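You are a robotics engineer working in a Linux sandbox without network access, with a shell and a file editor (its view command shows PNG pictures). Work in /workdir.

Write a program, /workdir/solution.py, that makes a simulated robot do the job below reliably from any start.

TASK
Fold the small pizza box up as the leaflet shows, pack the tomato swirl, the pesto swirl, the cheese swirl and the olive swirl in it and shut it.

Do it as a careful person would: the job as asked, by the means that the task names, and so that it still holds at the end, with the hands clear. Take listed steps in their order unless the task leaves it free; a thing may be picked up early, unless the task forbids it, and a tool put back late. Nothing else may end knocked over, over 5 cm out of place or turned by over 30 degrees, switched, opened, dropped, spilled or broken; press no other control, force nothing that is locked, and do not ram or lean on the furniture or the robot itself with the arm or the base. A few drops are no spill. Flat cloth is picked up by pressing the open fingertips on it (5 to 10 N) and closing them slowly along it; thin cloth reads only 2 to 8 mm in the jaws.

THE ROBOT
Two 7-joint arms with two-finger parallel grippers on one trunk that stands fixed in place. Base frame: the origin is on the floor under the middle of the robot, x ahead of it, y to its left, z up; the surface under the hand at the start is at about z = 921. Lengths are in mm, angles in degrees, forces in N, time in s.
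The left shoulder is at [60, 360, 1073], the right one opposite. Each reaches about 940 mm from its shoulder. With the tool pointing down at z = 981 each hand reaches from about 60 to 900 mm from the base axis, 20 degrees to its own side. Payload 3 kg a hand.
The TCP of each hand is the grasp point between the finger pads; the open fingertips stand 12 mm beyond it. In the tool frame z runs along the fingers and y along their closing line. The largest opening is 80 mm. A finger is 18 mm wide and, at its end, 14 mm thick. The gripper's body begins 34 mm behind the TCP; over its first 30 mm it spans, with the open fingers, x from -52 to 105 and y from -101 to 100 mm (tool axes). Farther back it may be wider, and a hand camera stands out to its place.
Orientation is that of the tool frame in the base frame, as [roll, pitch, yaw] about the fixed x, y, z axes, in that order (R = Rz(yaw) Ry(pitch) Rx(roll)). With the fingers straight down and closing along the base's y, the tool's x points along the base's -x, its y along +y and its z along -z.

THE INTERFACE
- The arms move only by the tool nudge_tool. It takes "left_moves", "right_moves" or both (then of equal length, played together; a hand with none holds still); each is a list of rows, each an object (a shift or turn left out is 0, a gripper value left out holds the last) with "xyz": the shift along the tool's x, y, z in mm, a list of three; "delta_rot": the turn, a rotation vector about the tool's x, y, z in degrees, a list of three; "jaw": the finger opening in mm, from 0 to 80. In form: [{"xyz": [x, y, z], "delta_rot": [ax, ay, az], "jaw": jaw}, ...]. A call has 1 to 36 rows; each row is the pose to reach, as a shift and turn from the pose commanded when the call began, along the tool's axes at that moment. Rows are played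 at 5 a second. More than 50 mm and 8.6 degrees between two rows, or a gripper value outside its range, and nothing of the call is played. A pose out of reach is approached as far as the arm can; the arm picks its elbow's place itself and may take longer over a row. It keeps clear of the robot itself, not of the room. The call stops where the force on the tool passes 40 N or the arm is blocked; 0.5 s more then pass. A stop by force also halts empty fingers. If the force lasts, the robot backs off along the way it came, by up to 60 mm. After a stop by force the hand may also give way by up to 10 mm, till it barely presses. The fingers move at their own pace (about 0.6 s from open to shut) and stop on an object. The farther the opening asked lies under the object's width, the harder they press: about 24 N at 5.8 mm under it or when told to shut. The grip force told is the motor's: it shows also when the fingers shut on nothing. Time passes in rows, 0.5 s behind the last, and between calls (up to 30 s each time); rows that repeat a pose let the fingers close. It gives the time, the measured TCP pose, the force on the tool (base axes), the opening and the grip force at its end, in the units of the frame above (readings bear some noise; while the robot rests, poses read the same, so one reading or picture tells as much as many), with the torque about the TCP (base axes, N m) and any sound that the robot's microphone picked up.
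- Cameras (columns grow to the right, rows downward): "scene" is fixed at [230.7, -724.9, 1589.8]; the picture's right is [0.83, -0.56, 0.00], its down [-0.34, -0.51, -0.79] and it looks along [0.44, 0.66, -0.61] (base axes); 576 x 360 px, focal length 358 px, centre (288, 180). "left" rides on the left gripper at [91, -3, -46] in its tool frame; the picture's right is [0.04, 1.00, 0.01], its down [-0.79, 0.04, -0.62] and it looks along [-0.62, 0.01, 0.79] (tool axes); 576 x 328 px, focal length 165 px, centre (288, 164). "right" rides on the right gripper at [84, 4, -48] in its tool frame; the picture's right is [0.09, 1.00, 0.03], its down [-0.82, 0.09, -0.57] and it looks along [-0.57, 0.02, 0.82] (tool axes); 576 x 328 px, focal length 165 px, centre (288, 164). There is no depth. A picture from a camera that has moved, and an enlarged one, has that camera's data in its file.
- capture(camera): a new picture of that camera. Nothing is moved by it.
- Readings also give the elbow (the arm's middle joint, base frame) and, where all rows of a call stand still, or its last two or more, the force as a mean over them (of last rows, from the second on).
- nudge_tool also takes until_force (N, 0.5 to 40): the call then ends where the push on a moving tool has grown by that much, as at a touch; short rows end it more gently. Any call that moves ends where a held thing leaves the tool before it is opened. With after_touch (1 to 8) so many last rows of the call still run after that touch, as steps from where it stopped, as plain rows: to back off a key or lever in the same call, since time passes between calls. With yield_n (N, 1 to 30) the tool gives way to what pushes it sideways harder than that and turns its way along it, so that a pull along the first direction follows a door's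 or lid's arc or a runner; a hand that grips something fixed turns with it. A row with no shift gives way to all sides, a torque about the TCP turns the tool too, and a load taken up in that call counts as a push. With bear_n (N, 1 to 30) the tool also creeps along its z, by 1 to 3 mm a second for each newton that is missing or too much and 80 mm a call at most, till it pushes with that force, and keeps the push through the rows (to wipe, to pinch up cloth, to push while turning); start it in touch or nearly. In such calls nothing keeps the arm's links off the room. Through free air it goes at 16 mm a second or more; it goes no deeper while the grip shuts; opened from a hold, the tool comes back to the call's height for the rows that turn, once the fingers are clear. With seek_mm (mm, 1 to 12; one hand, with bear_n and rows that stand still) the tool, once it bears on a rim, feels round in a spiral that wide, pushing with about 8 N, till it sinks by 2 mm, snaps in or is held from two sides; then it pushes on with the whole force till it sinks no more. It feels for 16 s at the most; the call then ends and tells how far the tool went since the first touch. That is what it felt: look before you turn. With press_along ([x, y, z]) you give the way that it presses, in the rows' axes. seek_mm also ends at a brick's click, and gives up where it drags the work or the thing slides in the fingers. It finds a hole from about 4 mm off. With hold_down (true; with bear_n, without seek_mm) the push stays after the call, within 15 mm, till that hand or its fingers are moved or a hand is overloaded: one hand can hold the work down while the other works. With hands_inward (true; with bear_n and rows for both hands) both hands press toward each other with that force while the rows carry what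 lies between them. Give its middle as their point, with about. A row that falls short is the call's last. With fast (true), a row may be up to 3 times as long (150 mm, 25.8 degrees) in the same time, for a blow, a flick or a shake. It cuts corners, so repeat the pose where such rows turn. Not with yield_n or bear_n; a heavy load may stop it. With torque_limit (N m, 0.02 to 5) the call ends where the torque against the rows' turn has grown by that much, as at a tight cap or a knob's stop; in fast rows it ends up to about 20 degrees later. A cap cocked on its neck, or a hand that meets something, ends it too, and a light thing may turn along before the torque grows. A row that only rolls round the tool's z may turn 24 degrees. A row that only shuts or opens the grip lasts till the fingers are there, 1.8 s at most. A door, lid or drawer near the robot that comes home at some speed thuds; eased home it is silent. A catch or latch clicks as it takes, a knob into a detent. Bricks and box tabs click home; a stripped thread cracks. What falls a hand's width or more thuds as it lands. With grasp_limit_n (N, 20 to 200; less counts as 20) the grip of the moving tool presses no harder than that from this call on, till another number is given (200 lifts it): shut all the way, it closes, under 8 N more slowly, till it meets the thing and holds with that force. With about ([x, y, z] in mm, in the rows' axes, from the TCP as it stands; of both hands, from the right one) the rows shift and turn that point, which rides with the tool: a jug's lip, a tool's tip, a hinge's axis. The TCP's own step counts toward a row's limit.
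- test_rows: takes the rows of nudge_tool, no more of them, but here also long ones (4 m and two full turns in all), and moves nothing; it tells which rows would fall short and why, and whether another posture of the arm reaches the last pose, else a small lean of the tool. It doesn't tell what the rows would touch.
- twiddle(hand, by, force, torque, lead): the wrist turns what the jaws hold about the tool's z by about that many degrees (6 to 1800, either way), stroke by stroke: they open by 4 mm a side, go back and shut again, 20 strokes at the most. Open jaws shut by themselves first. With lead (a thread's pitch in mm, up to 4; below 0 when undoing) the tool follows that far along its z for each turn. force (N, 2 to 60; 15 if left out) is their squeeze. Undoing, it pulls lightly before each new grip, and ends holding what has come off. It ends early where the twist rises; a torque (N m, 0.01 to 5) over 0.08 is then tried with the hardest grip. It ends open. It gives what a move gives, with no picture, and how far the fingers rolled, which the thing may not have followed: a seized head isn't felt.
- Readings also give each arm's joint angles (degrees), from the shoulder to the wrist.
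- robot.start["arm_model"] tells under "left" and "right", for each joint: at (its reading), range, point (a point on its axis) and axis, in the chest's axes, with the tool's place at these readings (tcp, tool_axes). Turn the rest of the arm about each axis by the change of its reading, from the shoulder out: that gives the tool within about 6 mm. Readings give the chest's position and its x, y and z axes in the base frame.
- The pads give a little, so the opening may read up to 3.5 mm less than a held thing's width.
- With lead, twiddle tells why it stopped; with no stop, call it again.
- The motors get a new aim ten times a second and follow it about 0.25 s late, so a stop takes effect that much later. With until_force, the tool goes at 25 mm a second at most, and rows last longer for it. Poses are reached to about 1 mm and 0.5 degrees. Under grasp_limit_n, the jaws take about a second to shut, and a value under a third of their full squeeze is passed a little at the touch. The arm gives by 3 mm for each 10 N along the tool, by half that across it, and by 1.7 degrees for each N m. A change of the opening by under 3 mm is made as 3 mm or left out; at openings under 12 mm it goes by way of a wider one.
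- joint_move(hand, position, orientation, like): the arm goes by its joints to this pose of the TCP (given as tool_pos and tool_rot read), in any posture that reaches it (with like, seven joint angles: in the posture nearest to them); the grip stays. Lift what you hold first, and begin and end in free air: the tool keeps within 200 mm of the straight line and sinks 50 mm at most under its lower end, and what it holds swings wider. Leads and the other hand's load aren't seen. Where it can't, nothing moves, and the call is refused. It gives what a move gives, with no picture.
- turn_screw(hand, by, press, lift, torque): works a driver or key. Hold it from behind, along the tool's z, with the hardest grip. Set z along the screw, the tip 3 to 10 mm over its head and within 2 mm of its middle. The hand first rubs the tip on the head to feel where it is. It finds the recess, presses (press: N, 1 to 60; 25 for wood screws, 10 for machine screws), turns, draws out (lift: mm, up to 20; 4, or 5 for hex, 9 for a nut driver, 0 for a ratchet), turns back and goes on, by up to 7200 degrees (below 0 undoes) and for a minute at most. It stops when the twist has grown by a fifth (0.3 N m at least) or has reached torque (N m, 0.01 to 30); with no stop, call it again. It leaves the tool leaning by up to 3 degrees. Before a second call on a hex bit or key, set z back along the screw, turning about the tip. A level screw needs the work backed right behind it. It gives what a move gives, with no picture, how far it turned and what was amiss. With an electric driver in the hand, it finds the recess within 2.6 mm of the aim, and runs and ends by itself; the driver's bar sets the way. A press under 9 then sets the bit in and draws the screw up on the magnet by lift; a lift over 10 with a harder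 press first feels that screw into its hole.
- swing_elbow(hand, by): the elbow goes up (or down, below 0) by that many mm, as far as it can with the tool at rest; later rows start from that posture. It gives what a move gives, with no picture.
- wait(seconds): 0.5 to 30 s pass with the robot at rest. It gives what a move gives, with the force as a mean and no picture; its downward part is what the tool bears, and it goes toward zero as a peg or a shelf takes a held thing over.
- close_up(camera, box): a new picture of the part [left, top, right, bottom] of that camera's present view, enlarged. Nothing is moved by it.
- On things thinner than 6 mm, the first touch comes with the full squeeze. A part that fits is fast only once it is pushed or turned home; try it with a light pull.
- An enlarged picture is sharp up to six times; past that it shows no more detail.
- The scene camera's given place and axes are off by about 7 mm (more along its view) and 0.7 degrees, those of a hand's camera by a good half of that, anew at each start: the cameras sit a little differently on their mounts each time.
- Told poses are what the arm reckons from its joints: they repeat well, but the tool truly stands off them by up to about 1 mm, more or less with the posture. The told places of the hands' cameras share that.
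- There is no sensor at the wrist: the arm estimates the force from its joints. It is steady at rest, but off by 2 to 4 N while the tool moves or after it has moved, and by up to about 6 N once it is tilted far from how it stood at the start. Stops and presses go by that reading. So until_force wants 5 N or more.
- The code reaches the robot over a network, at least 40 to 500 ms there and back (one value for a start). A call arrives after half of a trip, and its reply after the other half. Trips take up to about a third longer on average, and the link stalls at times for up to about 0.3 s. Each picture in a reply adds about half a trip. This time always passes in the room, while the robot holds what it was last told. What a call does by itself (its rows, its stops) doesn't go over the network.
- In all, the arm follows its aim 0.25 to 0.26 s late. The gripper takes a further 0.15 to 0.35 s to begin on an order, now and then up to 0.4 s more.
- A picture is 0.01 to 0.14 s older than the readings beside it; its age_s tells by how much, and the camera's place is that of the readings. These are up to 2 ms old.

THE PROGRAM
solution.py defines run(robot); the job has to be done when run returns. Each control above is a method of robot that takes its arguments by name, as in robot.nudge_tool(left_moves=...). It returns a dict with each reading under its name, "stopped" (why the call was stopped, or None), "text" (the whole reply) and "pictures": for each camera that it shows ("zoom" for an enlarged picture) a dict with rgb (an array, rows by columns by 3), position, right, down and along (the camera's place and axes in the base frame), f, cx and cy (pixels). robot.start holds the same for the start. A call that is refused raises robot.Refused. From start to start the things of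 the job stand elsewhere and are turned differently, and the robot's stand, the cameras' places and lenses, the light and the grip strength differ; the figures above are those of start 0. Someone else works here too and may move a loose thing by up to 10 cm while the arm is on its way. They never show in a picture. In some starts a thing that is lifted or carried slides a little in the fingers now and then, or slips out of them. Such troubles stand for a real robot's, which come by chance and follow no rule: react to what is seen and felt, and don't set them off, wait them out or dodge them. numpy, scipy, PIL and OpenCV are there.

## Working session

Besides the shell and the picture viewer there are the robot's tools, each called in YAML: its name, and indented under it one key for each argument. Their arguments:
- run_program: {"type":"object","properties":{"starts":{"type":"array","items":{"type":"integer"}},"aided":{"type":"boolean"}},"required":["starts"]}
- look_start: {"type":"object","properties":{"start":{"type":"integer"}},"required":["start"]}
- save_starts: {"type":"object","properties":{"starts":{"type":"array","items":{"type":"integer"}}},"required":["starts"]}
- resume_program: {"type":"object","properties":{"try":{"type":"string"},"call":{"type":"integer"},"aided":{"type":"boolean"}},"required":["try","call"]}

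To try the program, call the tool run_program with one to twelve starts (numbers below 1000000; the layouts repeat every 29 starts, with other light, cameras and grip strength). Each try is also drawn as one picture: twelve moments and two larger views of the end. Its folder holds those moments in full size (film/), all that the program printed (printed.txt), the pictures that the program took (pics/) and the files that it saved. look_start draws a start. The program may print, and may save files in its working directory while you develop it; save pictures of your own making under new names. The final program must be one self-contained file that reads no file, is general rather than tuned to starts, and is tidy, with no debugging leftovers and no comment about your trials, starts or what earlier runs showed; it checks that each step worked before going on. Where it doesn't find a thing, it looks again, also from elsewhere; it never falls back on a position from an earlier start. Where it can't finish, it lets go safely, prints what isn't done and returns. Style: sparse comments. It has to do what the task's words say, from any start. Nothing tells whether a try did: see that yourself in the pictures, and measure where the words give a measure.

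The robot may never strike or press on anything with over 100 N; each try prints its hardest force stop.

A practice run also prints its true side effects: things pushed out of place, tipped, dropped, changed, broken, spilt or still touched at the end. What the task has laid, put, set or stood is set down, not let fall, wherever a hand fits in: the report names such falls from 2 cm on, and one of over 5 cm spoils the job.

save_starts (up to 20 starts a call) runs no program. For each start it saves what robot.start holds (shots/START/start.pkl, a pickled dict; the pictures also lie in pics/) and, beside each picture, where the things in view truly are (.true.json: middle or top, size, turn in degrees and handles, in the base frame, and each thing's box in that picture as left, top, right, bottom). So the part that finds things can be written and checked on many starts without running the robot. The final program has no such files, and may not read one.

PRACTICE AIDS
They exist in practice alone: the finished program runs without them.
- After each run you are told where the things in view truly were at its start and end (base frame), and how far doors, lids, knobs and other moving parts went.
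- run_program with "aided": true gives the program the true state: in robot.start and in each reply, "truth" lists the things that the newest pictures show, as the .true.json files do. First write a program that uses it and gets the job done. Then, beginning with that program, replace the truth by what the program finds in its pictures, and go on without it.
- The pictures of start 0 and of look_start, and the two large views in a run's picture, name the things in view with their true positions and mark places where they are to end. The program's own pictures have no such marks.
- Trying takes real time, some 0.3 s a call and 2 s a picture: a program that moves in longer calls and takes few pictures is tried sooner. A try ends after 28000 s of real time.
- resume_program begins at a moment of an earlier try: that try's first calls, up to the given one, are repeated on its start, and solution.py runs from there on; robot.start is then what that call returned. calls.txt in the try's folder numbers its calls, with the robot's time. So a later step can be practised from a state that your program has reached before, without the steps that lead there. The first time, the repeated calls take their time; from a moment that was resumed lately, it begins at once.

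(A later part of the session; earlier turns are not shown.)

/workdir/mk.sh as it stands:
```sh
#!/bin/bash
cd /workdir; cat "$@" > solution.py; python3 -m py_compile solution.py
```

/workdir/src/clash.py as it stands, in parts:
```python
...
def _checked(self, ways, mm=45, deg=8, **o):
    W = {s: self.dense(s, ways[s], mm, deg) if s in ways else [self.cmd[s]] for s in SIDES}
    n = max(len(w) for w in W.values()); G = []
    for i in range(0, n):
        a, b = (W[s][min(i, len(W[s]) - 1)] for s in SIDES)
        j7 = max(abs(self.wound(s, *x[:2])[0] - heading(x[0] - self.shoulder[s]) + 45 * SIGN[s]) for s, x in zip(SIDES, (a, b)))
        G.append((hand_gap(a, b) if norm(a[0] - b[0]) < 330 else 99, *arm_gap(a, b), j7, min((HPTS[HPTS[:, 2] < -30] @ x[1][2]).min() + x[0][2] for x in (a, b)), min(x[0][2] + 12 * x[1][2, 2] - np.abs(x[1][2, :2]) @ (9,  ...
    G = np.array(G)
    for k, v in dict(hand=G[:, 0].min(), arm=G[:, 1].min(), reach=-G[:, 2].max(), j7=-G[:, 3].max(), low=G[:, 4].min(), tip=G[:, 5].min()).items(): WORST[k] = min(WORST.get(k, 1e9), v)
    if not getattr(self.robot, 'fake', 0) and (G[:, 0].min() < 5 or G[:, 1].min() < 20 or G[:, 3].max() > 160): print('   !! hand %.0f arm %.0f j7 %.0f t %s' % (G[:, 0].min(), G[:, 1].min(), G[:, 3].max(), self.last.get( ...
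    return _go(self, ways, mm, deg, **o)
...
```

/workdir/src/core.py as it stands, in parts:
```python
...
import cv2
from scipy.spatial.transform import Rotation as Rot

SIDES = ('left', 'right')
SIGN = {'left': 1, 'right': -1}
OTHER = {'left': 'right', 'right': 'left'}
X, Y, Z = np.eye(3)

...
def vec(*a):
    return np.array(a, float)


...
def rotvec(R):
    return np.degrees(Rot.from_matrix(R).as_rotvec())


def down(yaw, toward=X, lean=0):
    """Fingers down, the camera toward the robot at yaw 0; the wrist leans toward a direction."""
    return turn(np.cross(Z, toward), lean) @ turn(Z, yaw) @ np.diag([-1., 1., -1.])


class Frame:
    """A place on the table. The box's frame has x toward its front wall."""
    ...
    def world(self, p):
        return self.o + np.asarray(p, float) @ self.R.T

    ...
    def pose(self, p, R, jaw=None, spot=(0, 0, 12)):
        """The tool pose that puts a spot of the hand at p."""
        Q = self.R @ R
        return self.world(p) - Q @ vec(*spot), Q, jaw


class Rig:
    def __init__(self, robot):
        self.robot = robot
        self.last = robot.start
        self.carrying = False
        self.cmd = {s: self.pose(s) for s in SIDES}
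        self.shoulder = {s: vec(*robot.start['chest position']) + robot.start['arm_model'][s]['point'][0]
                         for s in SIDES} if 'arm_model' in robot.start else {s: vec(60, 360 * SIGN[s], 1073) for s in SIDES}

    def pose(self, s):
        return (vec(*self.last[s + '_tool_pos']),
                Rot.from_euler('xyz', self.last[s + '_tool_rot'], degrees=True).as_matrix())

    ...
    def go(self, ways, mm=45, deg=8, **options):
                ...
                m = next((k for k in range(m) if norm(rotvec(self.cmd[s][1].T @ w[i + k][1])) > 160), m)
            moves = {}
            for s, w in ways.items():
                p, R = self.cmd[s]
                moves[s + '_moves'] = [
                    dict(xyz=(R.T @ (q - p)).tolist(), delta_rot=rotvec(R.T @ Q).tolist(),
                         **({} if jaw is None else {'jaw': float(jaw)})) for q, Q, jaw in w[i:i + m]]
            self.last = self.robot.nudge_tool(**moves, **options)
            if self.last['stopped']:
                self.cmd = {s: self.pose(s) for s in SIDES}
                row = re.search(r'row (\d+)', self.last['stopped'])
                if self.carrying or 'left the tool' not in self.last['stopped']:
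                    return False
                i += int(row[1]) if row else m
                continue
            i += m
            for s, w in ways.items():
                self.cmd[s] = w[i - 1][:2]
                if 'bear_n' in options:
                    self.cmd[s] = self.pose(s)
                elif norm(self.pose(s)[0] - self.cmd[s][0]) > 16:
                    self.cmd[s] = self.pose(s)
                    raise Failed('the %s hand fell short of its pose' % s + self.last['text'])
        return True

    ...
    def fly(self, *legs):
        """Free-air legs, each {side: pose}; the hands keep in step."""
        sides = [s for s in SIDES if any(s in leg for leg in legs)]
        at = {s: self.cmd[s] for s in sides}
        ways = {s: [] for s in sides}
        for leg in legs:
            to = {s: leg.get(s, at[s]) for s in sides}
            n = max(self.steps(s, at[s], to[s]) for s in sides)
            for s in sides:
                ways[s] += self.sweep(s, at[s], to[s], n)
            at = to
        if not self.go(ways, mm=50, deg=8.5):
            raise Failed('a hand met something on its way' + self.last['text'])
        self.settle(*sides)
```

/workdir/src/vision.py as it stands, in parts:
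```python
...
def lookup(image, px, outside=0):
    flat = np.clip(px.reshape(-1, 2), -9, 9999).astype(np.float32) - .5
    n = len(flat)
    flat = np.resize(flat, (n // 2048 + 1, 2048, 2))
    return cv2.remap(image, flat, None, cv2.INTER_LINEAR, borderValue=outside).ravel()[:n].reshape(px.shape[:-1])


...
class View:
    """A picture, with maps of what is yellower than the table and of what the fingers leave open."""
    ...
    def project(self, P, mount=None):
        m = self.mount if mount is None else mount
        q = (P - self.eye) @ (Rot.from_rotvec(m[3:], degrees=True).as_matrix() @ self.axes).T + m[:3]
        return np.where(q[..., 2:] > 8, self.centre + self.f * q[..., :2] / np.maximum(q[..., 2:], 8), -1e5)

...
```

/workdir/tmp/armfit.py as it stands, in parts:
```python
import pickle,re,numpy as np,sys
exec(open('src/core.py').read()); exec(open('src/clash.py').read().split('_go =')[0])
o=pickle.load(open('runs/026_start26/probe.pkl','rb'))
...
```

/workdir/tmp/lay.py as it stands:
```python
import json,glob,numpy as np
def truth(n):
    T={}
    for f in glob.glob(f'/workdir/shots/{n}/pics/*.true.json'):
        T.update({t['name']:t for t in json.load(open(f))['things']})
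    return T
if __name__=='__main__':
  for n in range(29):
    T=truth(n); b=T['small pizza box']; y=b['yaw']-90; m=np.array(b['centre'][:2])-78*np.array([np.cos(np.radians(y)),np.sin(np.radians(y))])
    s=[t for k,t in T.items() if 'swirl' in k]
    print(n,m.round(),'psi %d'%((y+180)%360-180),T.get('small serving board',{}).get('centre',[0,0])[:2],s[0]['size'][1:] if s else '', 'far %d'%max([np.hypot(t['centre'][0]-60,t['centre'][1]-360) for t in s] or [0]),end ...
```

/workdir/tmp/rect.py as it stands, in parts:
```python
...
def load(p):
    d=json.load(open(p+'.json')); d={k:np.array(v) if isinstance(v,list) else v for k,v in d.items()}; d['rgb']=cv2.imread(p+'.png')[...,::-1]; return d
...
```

View /workdir/tmp/a.png

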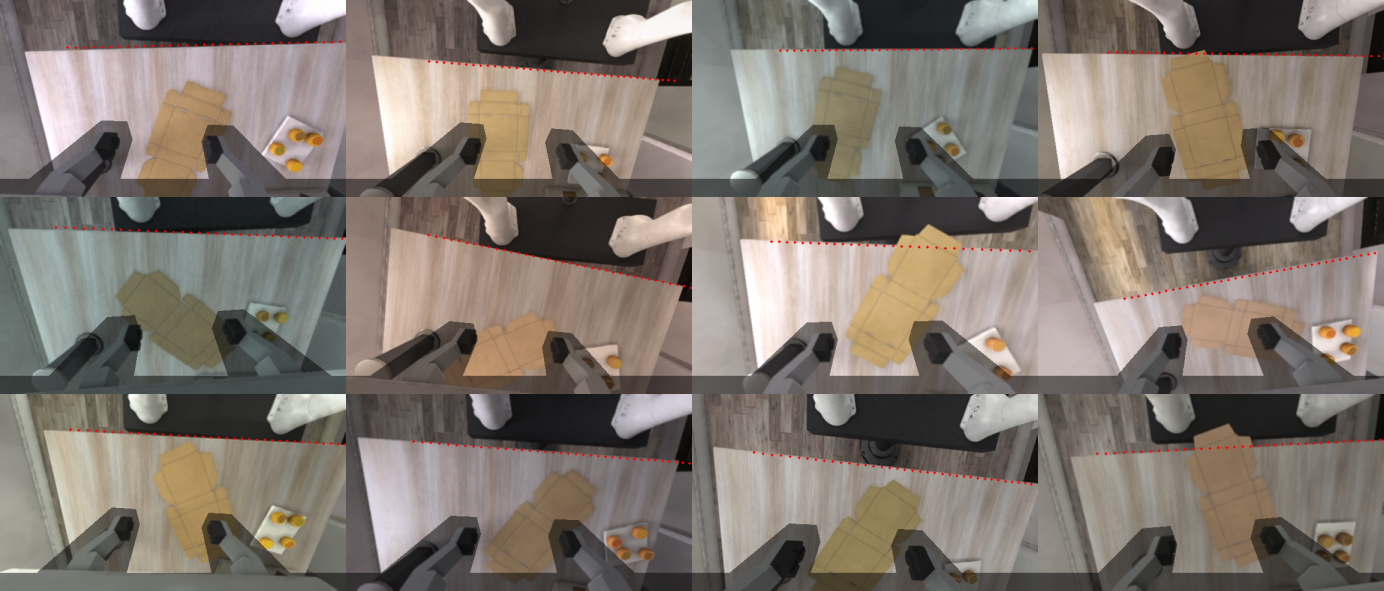

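```bash
cd /workdir && sed -i 's/q\[24:\])/q[24:30])/' tmp/v2.py && python3 tmp/v2.py | tail -1; for n in 032 034 035; do echo "== $n"; cut -c1-170 runs/${n}_start26/printed.txt; done; echo == 047; cut -c1-170 runs/047_start26/printed.txt | grep '##'
cat > src/e24.py <<'E'

def run(robot):
    g=Rig(robot)
    g.fly({'left':(vec(450,500,1150),down(0),80),'right':(vec(450,-500,1150),down(0),80)})
    for s in SIDES:
        p,R=g.cmd[s]
        for yaw in (0,-60,-120,60):
            out=[]
            for y in (330,250,170,90,0,-90):
                Q=down(yaw*SIGN[s]); xs=list(range(400,139,-15))
                r=robot.test_rows(**{s+'_moves':[dict(xyz=(R.T@(vec(x,y*SIGN[s],945)-p)).tolist(),delta_rot=rotvec(R.T@Q).tolist()) for x in xs]})
                m=re.search(r'rows? (\d+)',r['text']); out.append(xs[int(m[1])-1]+15 if m else 0)
            print(s,yaw,out)
    print(r['text'][:500])
E
./mk.sh src/core.py src/e24.py
```

```text
[490.3 -89.3 917.4 -33.4] {'left side': (76, 1.5), 'left front ear': (81, 1.4), 'left back ear': (82, 1.0), 'right side': (82, 1.2), 'right front ear': (78, 1.5), 'right back ear': (80, 0.8)} [ 1.7  5.  -1.4 -0.  -0.5  0.2  2.   1.3 -8.1  0.2 -0.5 -0.4] [94.3 86.8 93.8 86.3] 0.17977118492126465
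== 032
##  221.2 [491.0, -90.0, 919.0] 56.0  lber 80 lfer 79 lse 79 rber 79 rfer 80 rse 78
  pinch  2.9 | l [-58.3  86.6  33.1] F [-0.7  1.7  0.7] | r [182.  -14.1  11.3] F [ 0.   0.  -1.2]
  bite  | l [-59.5  87.5  46.4] F [-5.3  3.  -0.3] | r [170.7 -15.2   9.8] F [ 7.2 -1.  -1.3]
## bite 235.2 [491.0, -88.0, 926.0] 56.0 4 bwl -2 fwl 2 lber 80 lfer 79 rber 79 rfer 80 rse 86
  bite  | l [-58.7  87.9  33.3] F [-6.   1.5  2.8] | r [170.8 -15.2  10.1] F [ 7.2 -1.  -0.8]
## bite 236.7 [492.0, -88.0, 919.0] 56.0  fwl 3 lber 80 lfer 79 rber 79 rfer 80 rse 90
  lifted  | l [-57.9  87.1  32.9] F [-1.4  0.4  1.1] | r [ 69.9 -13.5 101.7] F [ 3.4 -0.6 -0.4]
## lifted 241.9 [492.0, -89.0, 919.0] 56.0  fwl 84 iwl 6 lber 80 lfer 88 lse 76 rber 79 rfer 89 rse 89 wtp 7
  rest  | l [-57.9  87.2  33. ] F [-0.2  0.5  1.1] | r [217.6 -13.7  63.2] F [-0.1 -0.9  0.2]
## rest 249.1 [494.0, -89.0, 919.0] 57.0  fwl 44 lber 80 lfer 82 rber 79 rfer 86 rse 89
  level  | l [-57.8  87.2  32.9] F [-0.6  1.8 -0.3] | r [ 77.3 -13.   44.2] F [-1.6 -3.   5.4]
## level 256.7 [493.0, -89.0, 919.0] 57.0  fwl 89 iwl 13 lber 79 lfer 105 lse 87 rber 79 rfer 90 rse 89 wtp 79
  down  39.5 | l [-57.9  86.9  32.9] F [ 2.5  1.3 -2.3] | r [ 75.6 -12.9  40.4] F [ 2.2 -1.9 10.7]
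## down 258.8 [493.0, -89.0, 919.0] 57.0  fwl 90 iwl 19 lber 79 lfer 102 lse 92 rber 79 rfer 90 rse 89 wtp 88
  down  32.2 | l [-58.2  87.   32.9] F [-0.8  1.4 -1.3] | r [ 77.  -12.9  25.3] F [ 1.2 -1.6  5.5]
## down 260.8 [493.0, -89.0, 919.0] 57.0  fwl 90 iwl 44 lber 79 lfer 91 lse 90 rber 79 rfer 90 rse 90 wtp 97
  down  22.6 | l [-58.1  87.1  32.9] F [ 0.4  1.9 -1.6] | r [ 82.4 -12.9  18.7] F [-1.4 -2.1  7.3]
## down 263.4 [493.0, -89.0, 919.0] 57.0  fwl 90 iwl 62 lber 79 lfer 90 lse 90 rber 79 rfer 90 rse 90 wtp 96
  down  20.3 | l [-57.9  87.3  32.9] F [ 2.5  2.9 -0.2] | r [ 84.1 -12.5  18.7] F [-5.7 -4.6 15. ]
## down 264.8 [494.0, -89.0, 919.0] 57.0  fwl 89 iwl 70 lber 79 lfer 90 lse 89 rber 79 rfer 90 rse 90 wtp 91
  shut  20.0 | l [-57.7  87.3  32.9] F [ 2.9  2.7 -1.7] | r [ 84.9 -12.2  18.7] F [-7.4 -3.9 15.4]
## shut 266.9 [494.0, -89.0, 919.0] 57.0  fwl 89 iwl 73 lber 79 lfer 90 lse 89 rber 79 rfer 90 rse 90 wtp 90
['time_s: 266.9', "right joints allow a turn about the tool's z of: [150.0, -180.0]"]
## front 270.9 [511.0, -94.0, 990.0] 59.0 21 fwl 86 iwl 57 lber 79 lfer 89 lse 88 rber 79 rfer 89 rse 88 wtp 73
## front 270.9 [511.0, -94.0, 989.0] 59.0 21 fwl 86 iwl 56 lber 79 lfer 89 lse 88 rber 79 rfer 89 rse 88 wtp 72
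== 034
##  271.4 [493.0, -89.0, 919.0] 57.0  fwl 90 iwl 109 lber 79 lse 88 rber 79 rse 89 wtp 70
  z54  0.0 | l [-58.   86.   33.3] F [0.1 1.4 0.2] | r [ 86.  -13.4  56.2] F [-0.7 -1.7  6.8]
## z54 276.6 [493.0, -89.0, 919.0] 57.0  fwl 90 iwl 108 lber 79 lse 88 rber 79 rse 89 wtp 70
[]
  z52  0.0 | l [-58.   86.   33.3] F [0.4 1.6 0. ] | r [ 86.  -13.4  56.1] F [-1.2 -2.3  9.3]
## z52 277.6 [493.0, -89.0, 919.0] 57.0  fwl 90 iwl 108 lber 79 lse 88 rber 79 rse 89 wtp 70
[]
  z50  0.0 | l [-58.   86.   33.4] F [ 1.   1.6 -0.2] | r [ 86.1 -13.4  56. ] F [-2.  -3.4 13.2]
## z50 278.6 [493.0, -89.0, 919.0] 57.0  fwl 90 iwl 108 lber 79 lse 88 rber 79 rse 89 wtp 70
[]
  up  0.0 | l [-57.9  86.   33.3] F [-0.2  1.3  0.4] | r [ 85.6 -13.6  64.7] F [ 0.3 -1.2 -2. ]
## up 284.7 [493.0, -89.0, 919.0] 57.0  fwl 90 iwl 108 lber 79 lse 88 rber 79 rse 89 wtp 70
[]
##  287.8 [493.0, -89.0, 919.0] 57.0  fwl 90 iwl 108 lber 79 lse 88 rber 79 rse 89 wtp 70
##  287.8 [493.0, -89.0, 919.0] 57.0  fwl 90 iwl 108 lber 79 lse 88 rber 79 rse 89 wtp 70
== 035
##  297.0 [493.0, -89.0, 919.0] 57.0  fwl 90 iwl 108 lber 79 lfer 90 lse 88 rber 79 rse 89 wtp 70
  a  9.1 | l [-11.4 277.7 151.2] F [0.2 2.1 0.4] | r [ 88.3 -13.3  14.1] F [ 0.5 -1.  -1.7]
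## a 309.1 [494.0, -89.0, 919.0] 57.0  fwl 90 iwl 108 lber 79 lfer 90 lse 88 rber 79 rse 88 wtp 72
[]
  b  9.9 | l [-11.4 277.7 151.3] F [-0.2  1.9  0.4] | r [ 88.2 -13.7  15.9] F [ 1.5 -1.7  1.3]
## b 310.3 [493.0, -89.0, 920.0] 57.0 1 fwl 90 iwl 105 lber 79 lfer 90 lse 89 rber 79 rse 89 wtp 76
[]
  c  13.0 | l [-11.4 277.7 151.3] F [-0.1  2.2  0.3] | r [ 88.4 -13.8  14.2] F [ 0.7 -1.1 -0.3]
## c 312.1 [493.0, -89.0, 919.0] 57.0  fwl 90 iwl 103 lber 79 lfer 90 lse 89 rber 79 rse 89 wtp 76
[]
  open  49.9 | l [-11.4 277.7 151.2] F [-0.3  1.7  0.2] | r [ 88.1 -14.3  13.9] F [-0.1 -0.6 -0.7]
## open 313.7 [493.0, -89.0, 919.0] 57.0  fwl 90 iwl 103 lber 79 lfer 90 lse 89 rber 79 rse 89 wtp 76
[]
  d  13.0 | l [-11.5 277.6 151.2] F [-0.2  1.2  0.2] | r [ 87.5 -13.2  30.8] F [ 2.2 -1.2  4.6] heard: click, click
## d 317.8 [492.0, -87.0, 919.0] 57.0  fwl 90 iwl 101 lber 79 lfer 90 lse 89 rber 79 rse 89 wtp 80
['heard: click, click']
  open  50.2 | l [-11.4 277.7 151.2] F [-0.2  1.6  0.1] | r [ 86.7 -12.8  31.6] F [ 1.2 -0.8 -1. ]
## open 324.3 [492.0, -87.0, 919.0] 57.0  fwl 90 iwl 100 lber 79 lfer 90 lse 89 rber 79 rse 89 wtp 79
[]
== 047
##  550.8 [591.0, -130.0, 919.0] 45.0  fwl 90 iwl 100 lber 95 lse 90 rber 96 rfer 90 rlwg 96 rse 89 wtp 79
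## over 566.0 [591.0, -129.0, 919.0] 45.0  iwl 100 lber 95 llwg 93 lse 90 lfp 124 rber 96 rlwg 96 rse 89
## flap 575.3 [592.0, -130.0, 919.0] 45.0  lber 95 llwg 93 lse 90 lfp 72 rber 96 rlwg 96 rse 89 wtp 79
## lifted 587.8 [492.0, -30.0, 922.0] 45.0 1 bwl 91 fwl 90 iwl 100 lber 95 llwg 93 lse 89 ld 11 lfp 29 rlwg 96 wtp 79
## rest 598.6 [592.0, -129.0, 919.0] 46.0  fwl 90 iwl 100 lber 95 llwg 93 lse 89 lfp 51 rfer 90 rlwg 96 wtp 79
## over 614.5 [596.0, -133.0, 919.0] 45.0  bwl 91 fwl 90 iwl 100 lber 95 llwg 93 lse 89 ld 44 rber 96 rlwg 96 wtp 79
## down 619.2 [599.0, -136.0, 919.0] 45.0  bwl 91 lber 95 llwg 93 lse 89 ld 67 lfp 55 rber 96 rlwg 96 rse 89 wtp 79
## tucked 625.1 [592.0, -127.0, 919.0] 45.0  bwl 89 fwl 90 iwl 100 lber 95 ld 72 rber 96 rfer 90 rlwg 96 rse 89 wtp 79
## in 628.4 [593.0, -129.0, 919.0] 45.0  bwl 91 fwl 90 iwl 100 lber 95 ld 78 rber 96 rfer 90 rlwg 96 rse 89 wtp 79
## free 630.8 [595.0, -131.0, 919.0] 45.0  bwl 88 fwl 90 iwl 100 lber 95 ld 84 rber 95 rfer 90 rlwg 96 rse 89 wtp 79
## press 633.3 [596.0, -131.0, 919.0] 45.0  bwl 87 fwl 90 iwl 100 lber 90 ld 87 rber 90 rfer 90 rlwg 96 rse 89 wtp 79
## press 635.5 [595.0, -131.0, 919.0] 45.0  bwl 87 fwl 90 iwl 100 lber 90 ld 90 rber 90 rfer 90 rlwg 96 rse 89 wtp 79
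## press 636.7 [595.0, -131.0, 919.0] 45.0  bwl 88 fwl 90 iwl 100 lber 90 ld 92 rber 90 rfer 90 rlwg 96 rse 89 wtp 79
## press 638.5 [595.0, -131.0, 919.0] 45.0  bwl 88 fwl 90 iwl 100 lber 90 ld 93 rber 90 rfer 90 rlwg 96 rse 89 wtp 79
## press 639.6 [595.0, -131.0, 919.0] 45.0  bwl 88 fwl 90 iwl 100 lber 90 ld 94 rber 90 rfer 90 rlwg 96 rse 90 wtp 79
## pressed 639.6 [595.0, -131.0, 919.0] 45.0  bwl 88 fwl 90 iwl 100 lber 90 ld 94 rber 90 rfer 90 rlwg 96 rse 90 wtp 79
## end 647.6 [596.0, -132.0, 919.0] 45.0  bwl 88 fwl 90 iwl 100 lber 90 ld 94 rber 90 rfer 90 rlwg 96 rse 90 wtp 79
## end 647.6 [596.0, -132.0, 919.0] 45.0  bwl 88 fwl 90 iwl 100 lber 90 ld 94 rber 90 rfer 90 rlwg 96 rse 90 wtp 79
```

run_program:
  starts: [20]
  aided: true

```text
start 20: the program ran to its end; ended at 7 s after 49 calls; force stops 0; side effects: none; picture: runs/052_start20/film.png
truly, at the start (base frame, mm): small pizza box middle [580.0, -243.0, 935.0], turned 100.0 degrees; tomato swirl middle [578.0, 83.0, 959.0], turned 82.0 degrees; small pizza box inside top [578.0, -244.0, 937.0], turned 100.0 degrees; pesto swirl middle [683.0, 91.0, 959.0], turned -142.0 degrees; cheese swirl middle [557.0, 10.0, 959.0], turned 79.0 degrees; olive swirl middle [650.0, -10.0, 959.0], turned 116.0 degrees; small pizza box left side middle [600.0, -354.0, 935.0], turned to 0.0 degrees (shut 90.0, open 0.0); small pizza box left back ear middle [485.0, -375.0, 935.0], turned to 0.0 degrees (shut 90.0, open 0.0); small pizza box back wall middle [464.0, -265.0, 935.0], turned to -0.0 degrees (shut 90.0, open 0.0); small serving board middle [624.0, 43.0, 940.0], turned 174.0 degrees; small pizza box left lid wing middle [369.0, -385.0, 935.0], turned to 0.0 degrees (shut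 90.0, open 0.0); small pizza box left front ear middle [715.0, -333.0, 935.0], turned to -0.0 degrees (shut 90.0, open 0.0); small pizza box lid middle [354.0, -285.0, 935.0], turned to 0.0 degrees (shut 90.0, open 0.0); small pizza box front wall middle [695.0, -222.0, 935.0], turned to -0.0 degrees (shut 90.0, open 0.0); small pizza box wall top middle [723.0, -217.0, 935.0], turned to -0.0 degrees (shut 90.0, open 0.0); small pizza box right back ear middle [445.0, -154.0, 935.0], turned to 0.0 degrees (shut 90.0, open 0.0)
truly, at the end (base frame, mm): small pizza box middle [580.0, -243.0, 935.0], turned 100.0 degrees; tomato swirl middle [578.0, 83.0, 959.0], turned 82.0 degrees; small pizza box inside top [578.0, -244.0, 937.0], turned 100.0 degrees; pesto swirl middle [683.0, 91.0, 959.0], turned -142.0 degrees; cheese swirl middle [557.0, 10.0, 959.0], turned 79.0 degrees; olive swirl middle [650.0, -10.0, 959.0], turned 116.0 degrees; small pizza box left back ear middle [485.0, -375.0, 935.0], turned to 0.0 degrees (shut 90.0, open 0.0); small pizza box left lid wing middle [369.0, -385.0, 935.0], turned to 0.0 degrees (shut 90.0, open 0.0); small pizza box left side middle [600.0, -354.0, 935.0], turned to 0.0 degrees (shut 90.0, open 0.0); pop-up socket tower middle [648.0, -693.0, 998.0], slid to 160.0 (shut 0.0, open -6.0); small pizza box lid middle [354.0, -285.0, 935.0], turned to 0.0 degrees (shut 90.0, open 0.0); small pizza box back wall middle [464.0, -265.0, 935.0], turned to -0.0 degrees (shut 90.0, open 0.0); small pizza box lid flap middle [248.0, -304.0, 935.0], turned to 0.0 degrees (shut 90.0, open 0.0); small pizza box left front ear middle [715.0, -333.0, 935.0], turned to -0.0 degrees (shut 90.0, open 0.0); small pizza box right lid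 wing middle [332.0, -185.0, 935.0], turned to 0.0 degrees (shut 90.0, open 0.0); small pizza box right back ear middle [445.0, -154.0, 935.0], turned to 0.0 degrees (shut 90.0, open 0.0)
truly, parts that move: small pizza box left side turns from 90 (shut) to 0 (open) degrees: 0 at the start, 0 to 0 on the way, 0 at the end; small pizza box left back ear turns from 90 (shut) to 0 (open) degrees: 0 at the start, 0 to 0 on the way, 0 at the end; small pizza box back wall turns from 90 (shut) to 0 (open) degrees: -0 at the start, -0 to -0 on the way, -0 at the end; small pizza box left lid wing turns from 90 (shut) to 0 (open) degrees: 0 at the start, 0 to 0 on the way, 0 at the end; small pizza box left front ear turns from 90 (shut) to 0 (open) degrees: -0 at the start, -0 to -0 on the way, -0 at the end; small pizza box lid turns from 90 (shut) to 0 (open) degrees: 0 at the start, 0 to 0 on the way, 0 at the end; small pizza box front wall turns from 90 (shut) to 0 (open) degrees: -0 at the start, -0 to -0 on the way, -0 at the end; small pizza box wall top turns from 90 (shut) to 0 (open) degrees: -0 at the start, -0 to -0 on the way, -0 at the end
left 0 [310, 280, 205, 0, 0, 0]
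left -60 [310, 280, 205, 0, 0, 0]
left -120 [310, 280, 205, 0, 0, 0]
left 60 [310, 280, 205, 0, 0, 0]
right 0 [310, 280, 205, 0, 0, 0]
right -60 [310, 280, 205, 0, 0, 0]
right -120 [310, 280, 205, 0, 0, 0]
right 60 [310, 280, 205, 0, 0, 0]
every row is in reach
```

```bash
cd /workdir
python3 - <<'E'
s=open('src/core.py').read()
s=s.replace("from scipy.spatial.transform import Rotation as Rot","from scipy.ndimage import gaussian_filter1d\nfrom scipy.sparse import coo_matrix\nfrom scipy.sparse.csgraph import dijkstra\nfrom scipy.spatial import cKDTree\nfrom scipy.spatial.transform import Rotation as Rot")
a=s.index("        self.shoulder ="); b=s.index("    def pose(self, s):")
s=s[:a]+"        self.clicks = 0\n\n"+s[b:]
s=s.replace("X, Y, Z = np.eye(3)","SHOULDER = {s: np.array([60., 360 * k, 1073]) for s, k in SIGN.items()}\nX, Y, Z = np.eye(3)").replace("self.shoulder[s]","SHOULDER[s]")
s=s.replace("            if self.last['stopped']:\n","            self.clicks += ''.join(re.findall('heard:.*', self.last['text'])).count('click')\n            if self.last['stopped']:\n")
s=s.replace("% s + self.last['text'])","% s)").replace("'a hand met something on its way' + self.last['text']","'a hand was stopped on its way'")
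open('src/core.py','w').write(s)
s=open('src/clash.py').read().replace("self.shoulder[s]","SHOULDER[s]"); open('src/clash.py','w').write(s)
E
cat > tmp/c2.py <<'E'
import pickle
for f in ('core','vision','dev'): exec(open(f'src/{f}.py').read())
cal=pickle.load(open('tmp/cal.pkl','rb'))
for n,q in cal.items():
    D=[d for d in pickle.load(open(f'runs/051_start{n}/views.pkl','rb')) if d[0]=='swirl']; T=D[0][4]
    d=D[1]; v=View(d[2],q[2],d[1],(*d[3],80),q[5:11]); out=[]
    red=np.log((v.rgb[...,0]+10)/(v.rgb[...,2]+10)); red-=np.median(red[np.abs(v.tint)<.03])
    for M in (v.tint,red):
        o=[]
        for k,t in T.items():
            if 'swirl' in k:
                P=vec(*t['centre'])+(np.random.rand(500,3)-.5)*(30,30,18); o.append(k[:3]+str((np.percentile(lookup(M,v.project(P)),(10,50))*100).round()))
        px=v.project(Frame(q[:3],q[3]).world((np.random.rand(3000,3)-.5)*(450,150,0)-(78,0,0))); px=px[lookup(v.open,px)>.9]
        print(n,'card',(np.percentile(lookup(M,px),(10,50,90))*100).round() if len(px) else '',*o)
E
python3 tmp/c2.py
```

```text
2902 card  tom[54. 57.] pes[49. 56.] che[56. 73.] oli[50. 56.]
2902 card  tom[66. 70.] pes[57. 66.] che[68. 82.] oli[59. 66.]
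2910 card [32. 33. 34.] tom[81. 87.] pes[69. 82.] che[ 89. 104.] oli[60. 69.]
2910 card [37. 39. 40.] tom[90. 98.] pes[72. 88.] che[ 97. 109.] oli[66. 76.]
2928 card [25. 27. 28.] tom[56. 61.] pes[55. 61.] che[57. 72.] oli[53. 59.]
2928 card [32. 33. 34.] tom[65. 71.] pes[63. 70.] che[66. 80.] oli[60. 68.]
2908 card [21. 21. 22.] tom[79. 97.] pes[75. 87.] che[ 90. 110.] oli[72. 86.]
2908 card [25. 26. 27.] tom[ 91. 121.] pes[81. 97.] che[101. 117.] oli[80. 96.]
```

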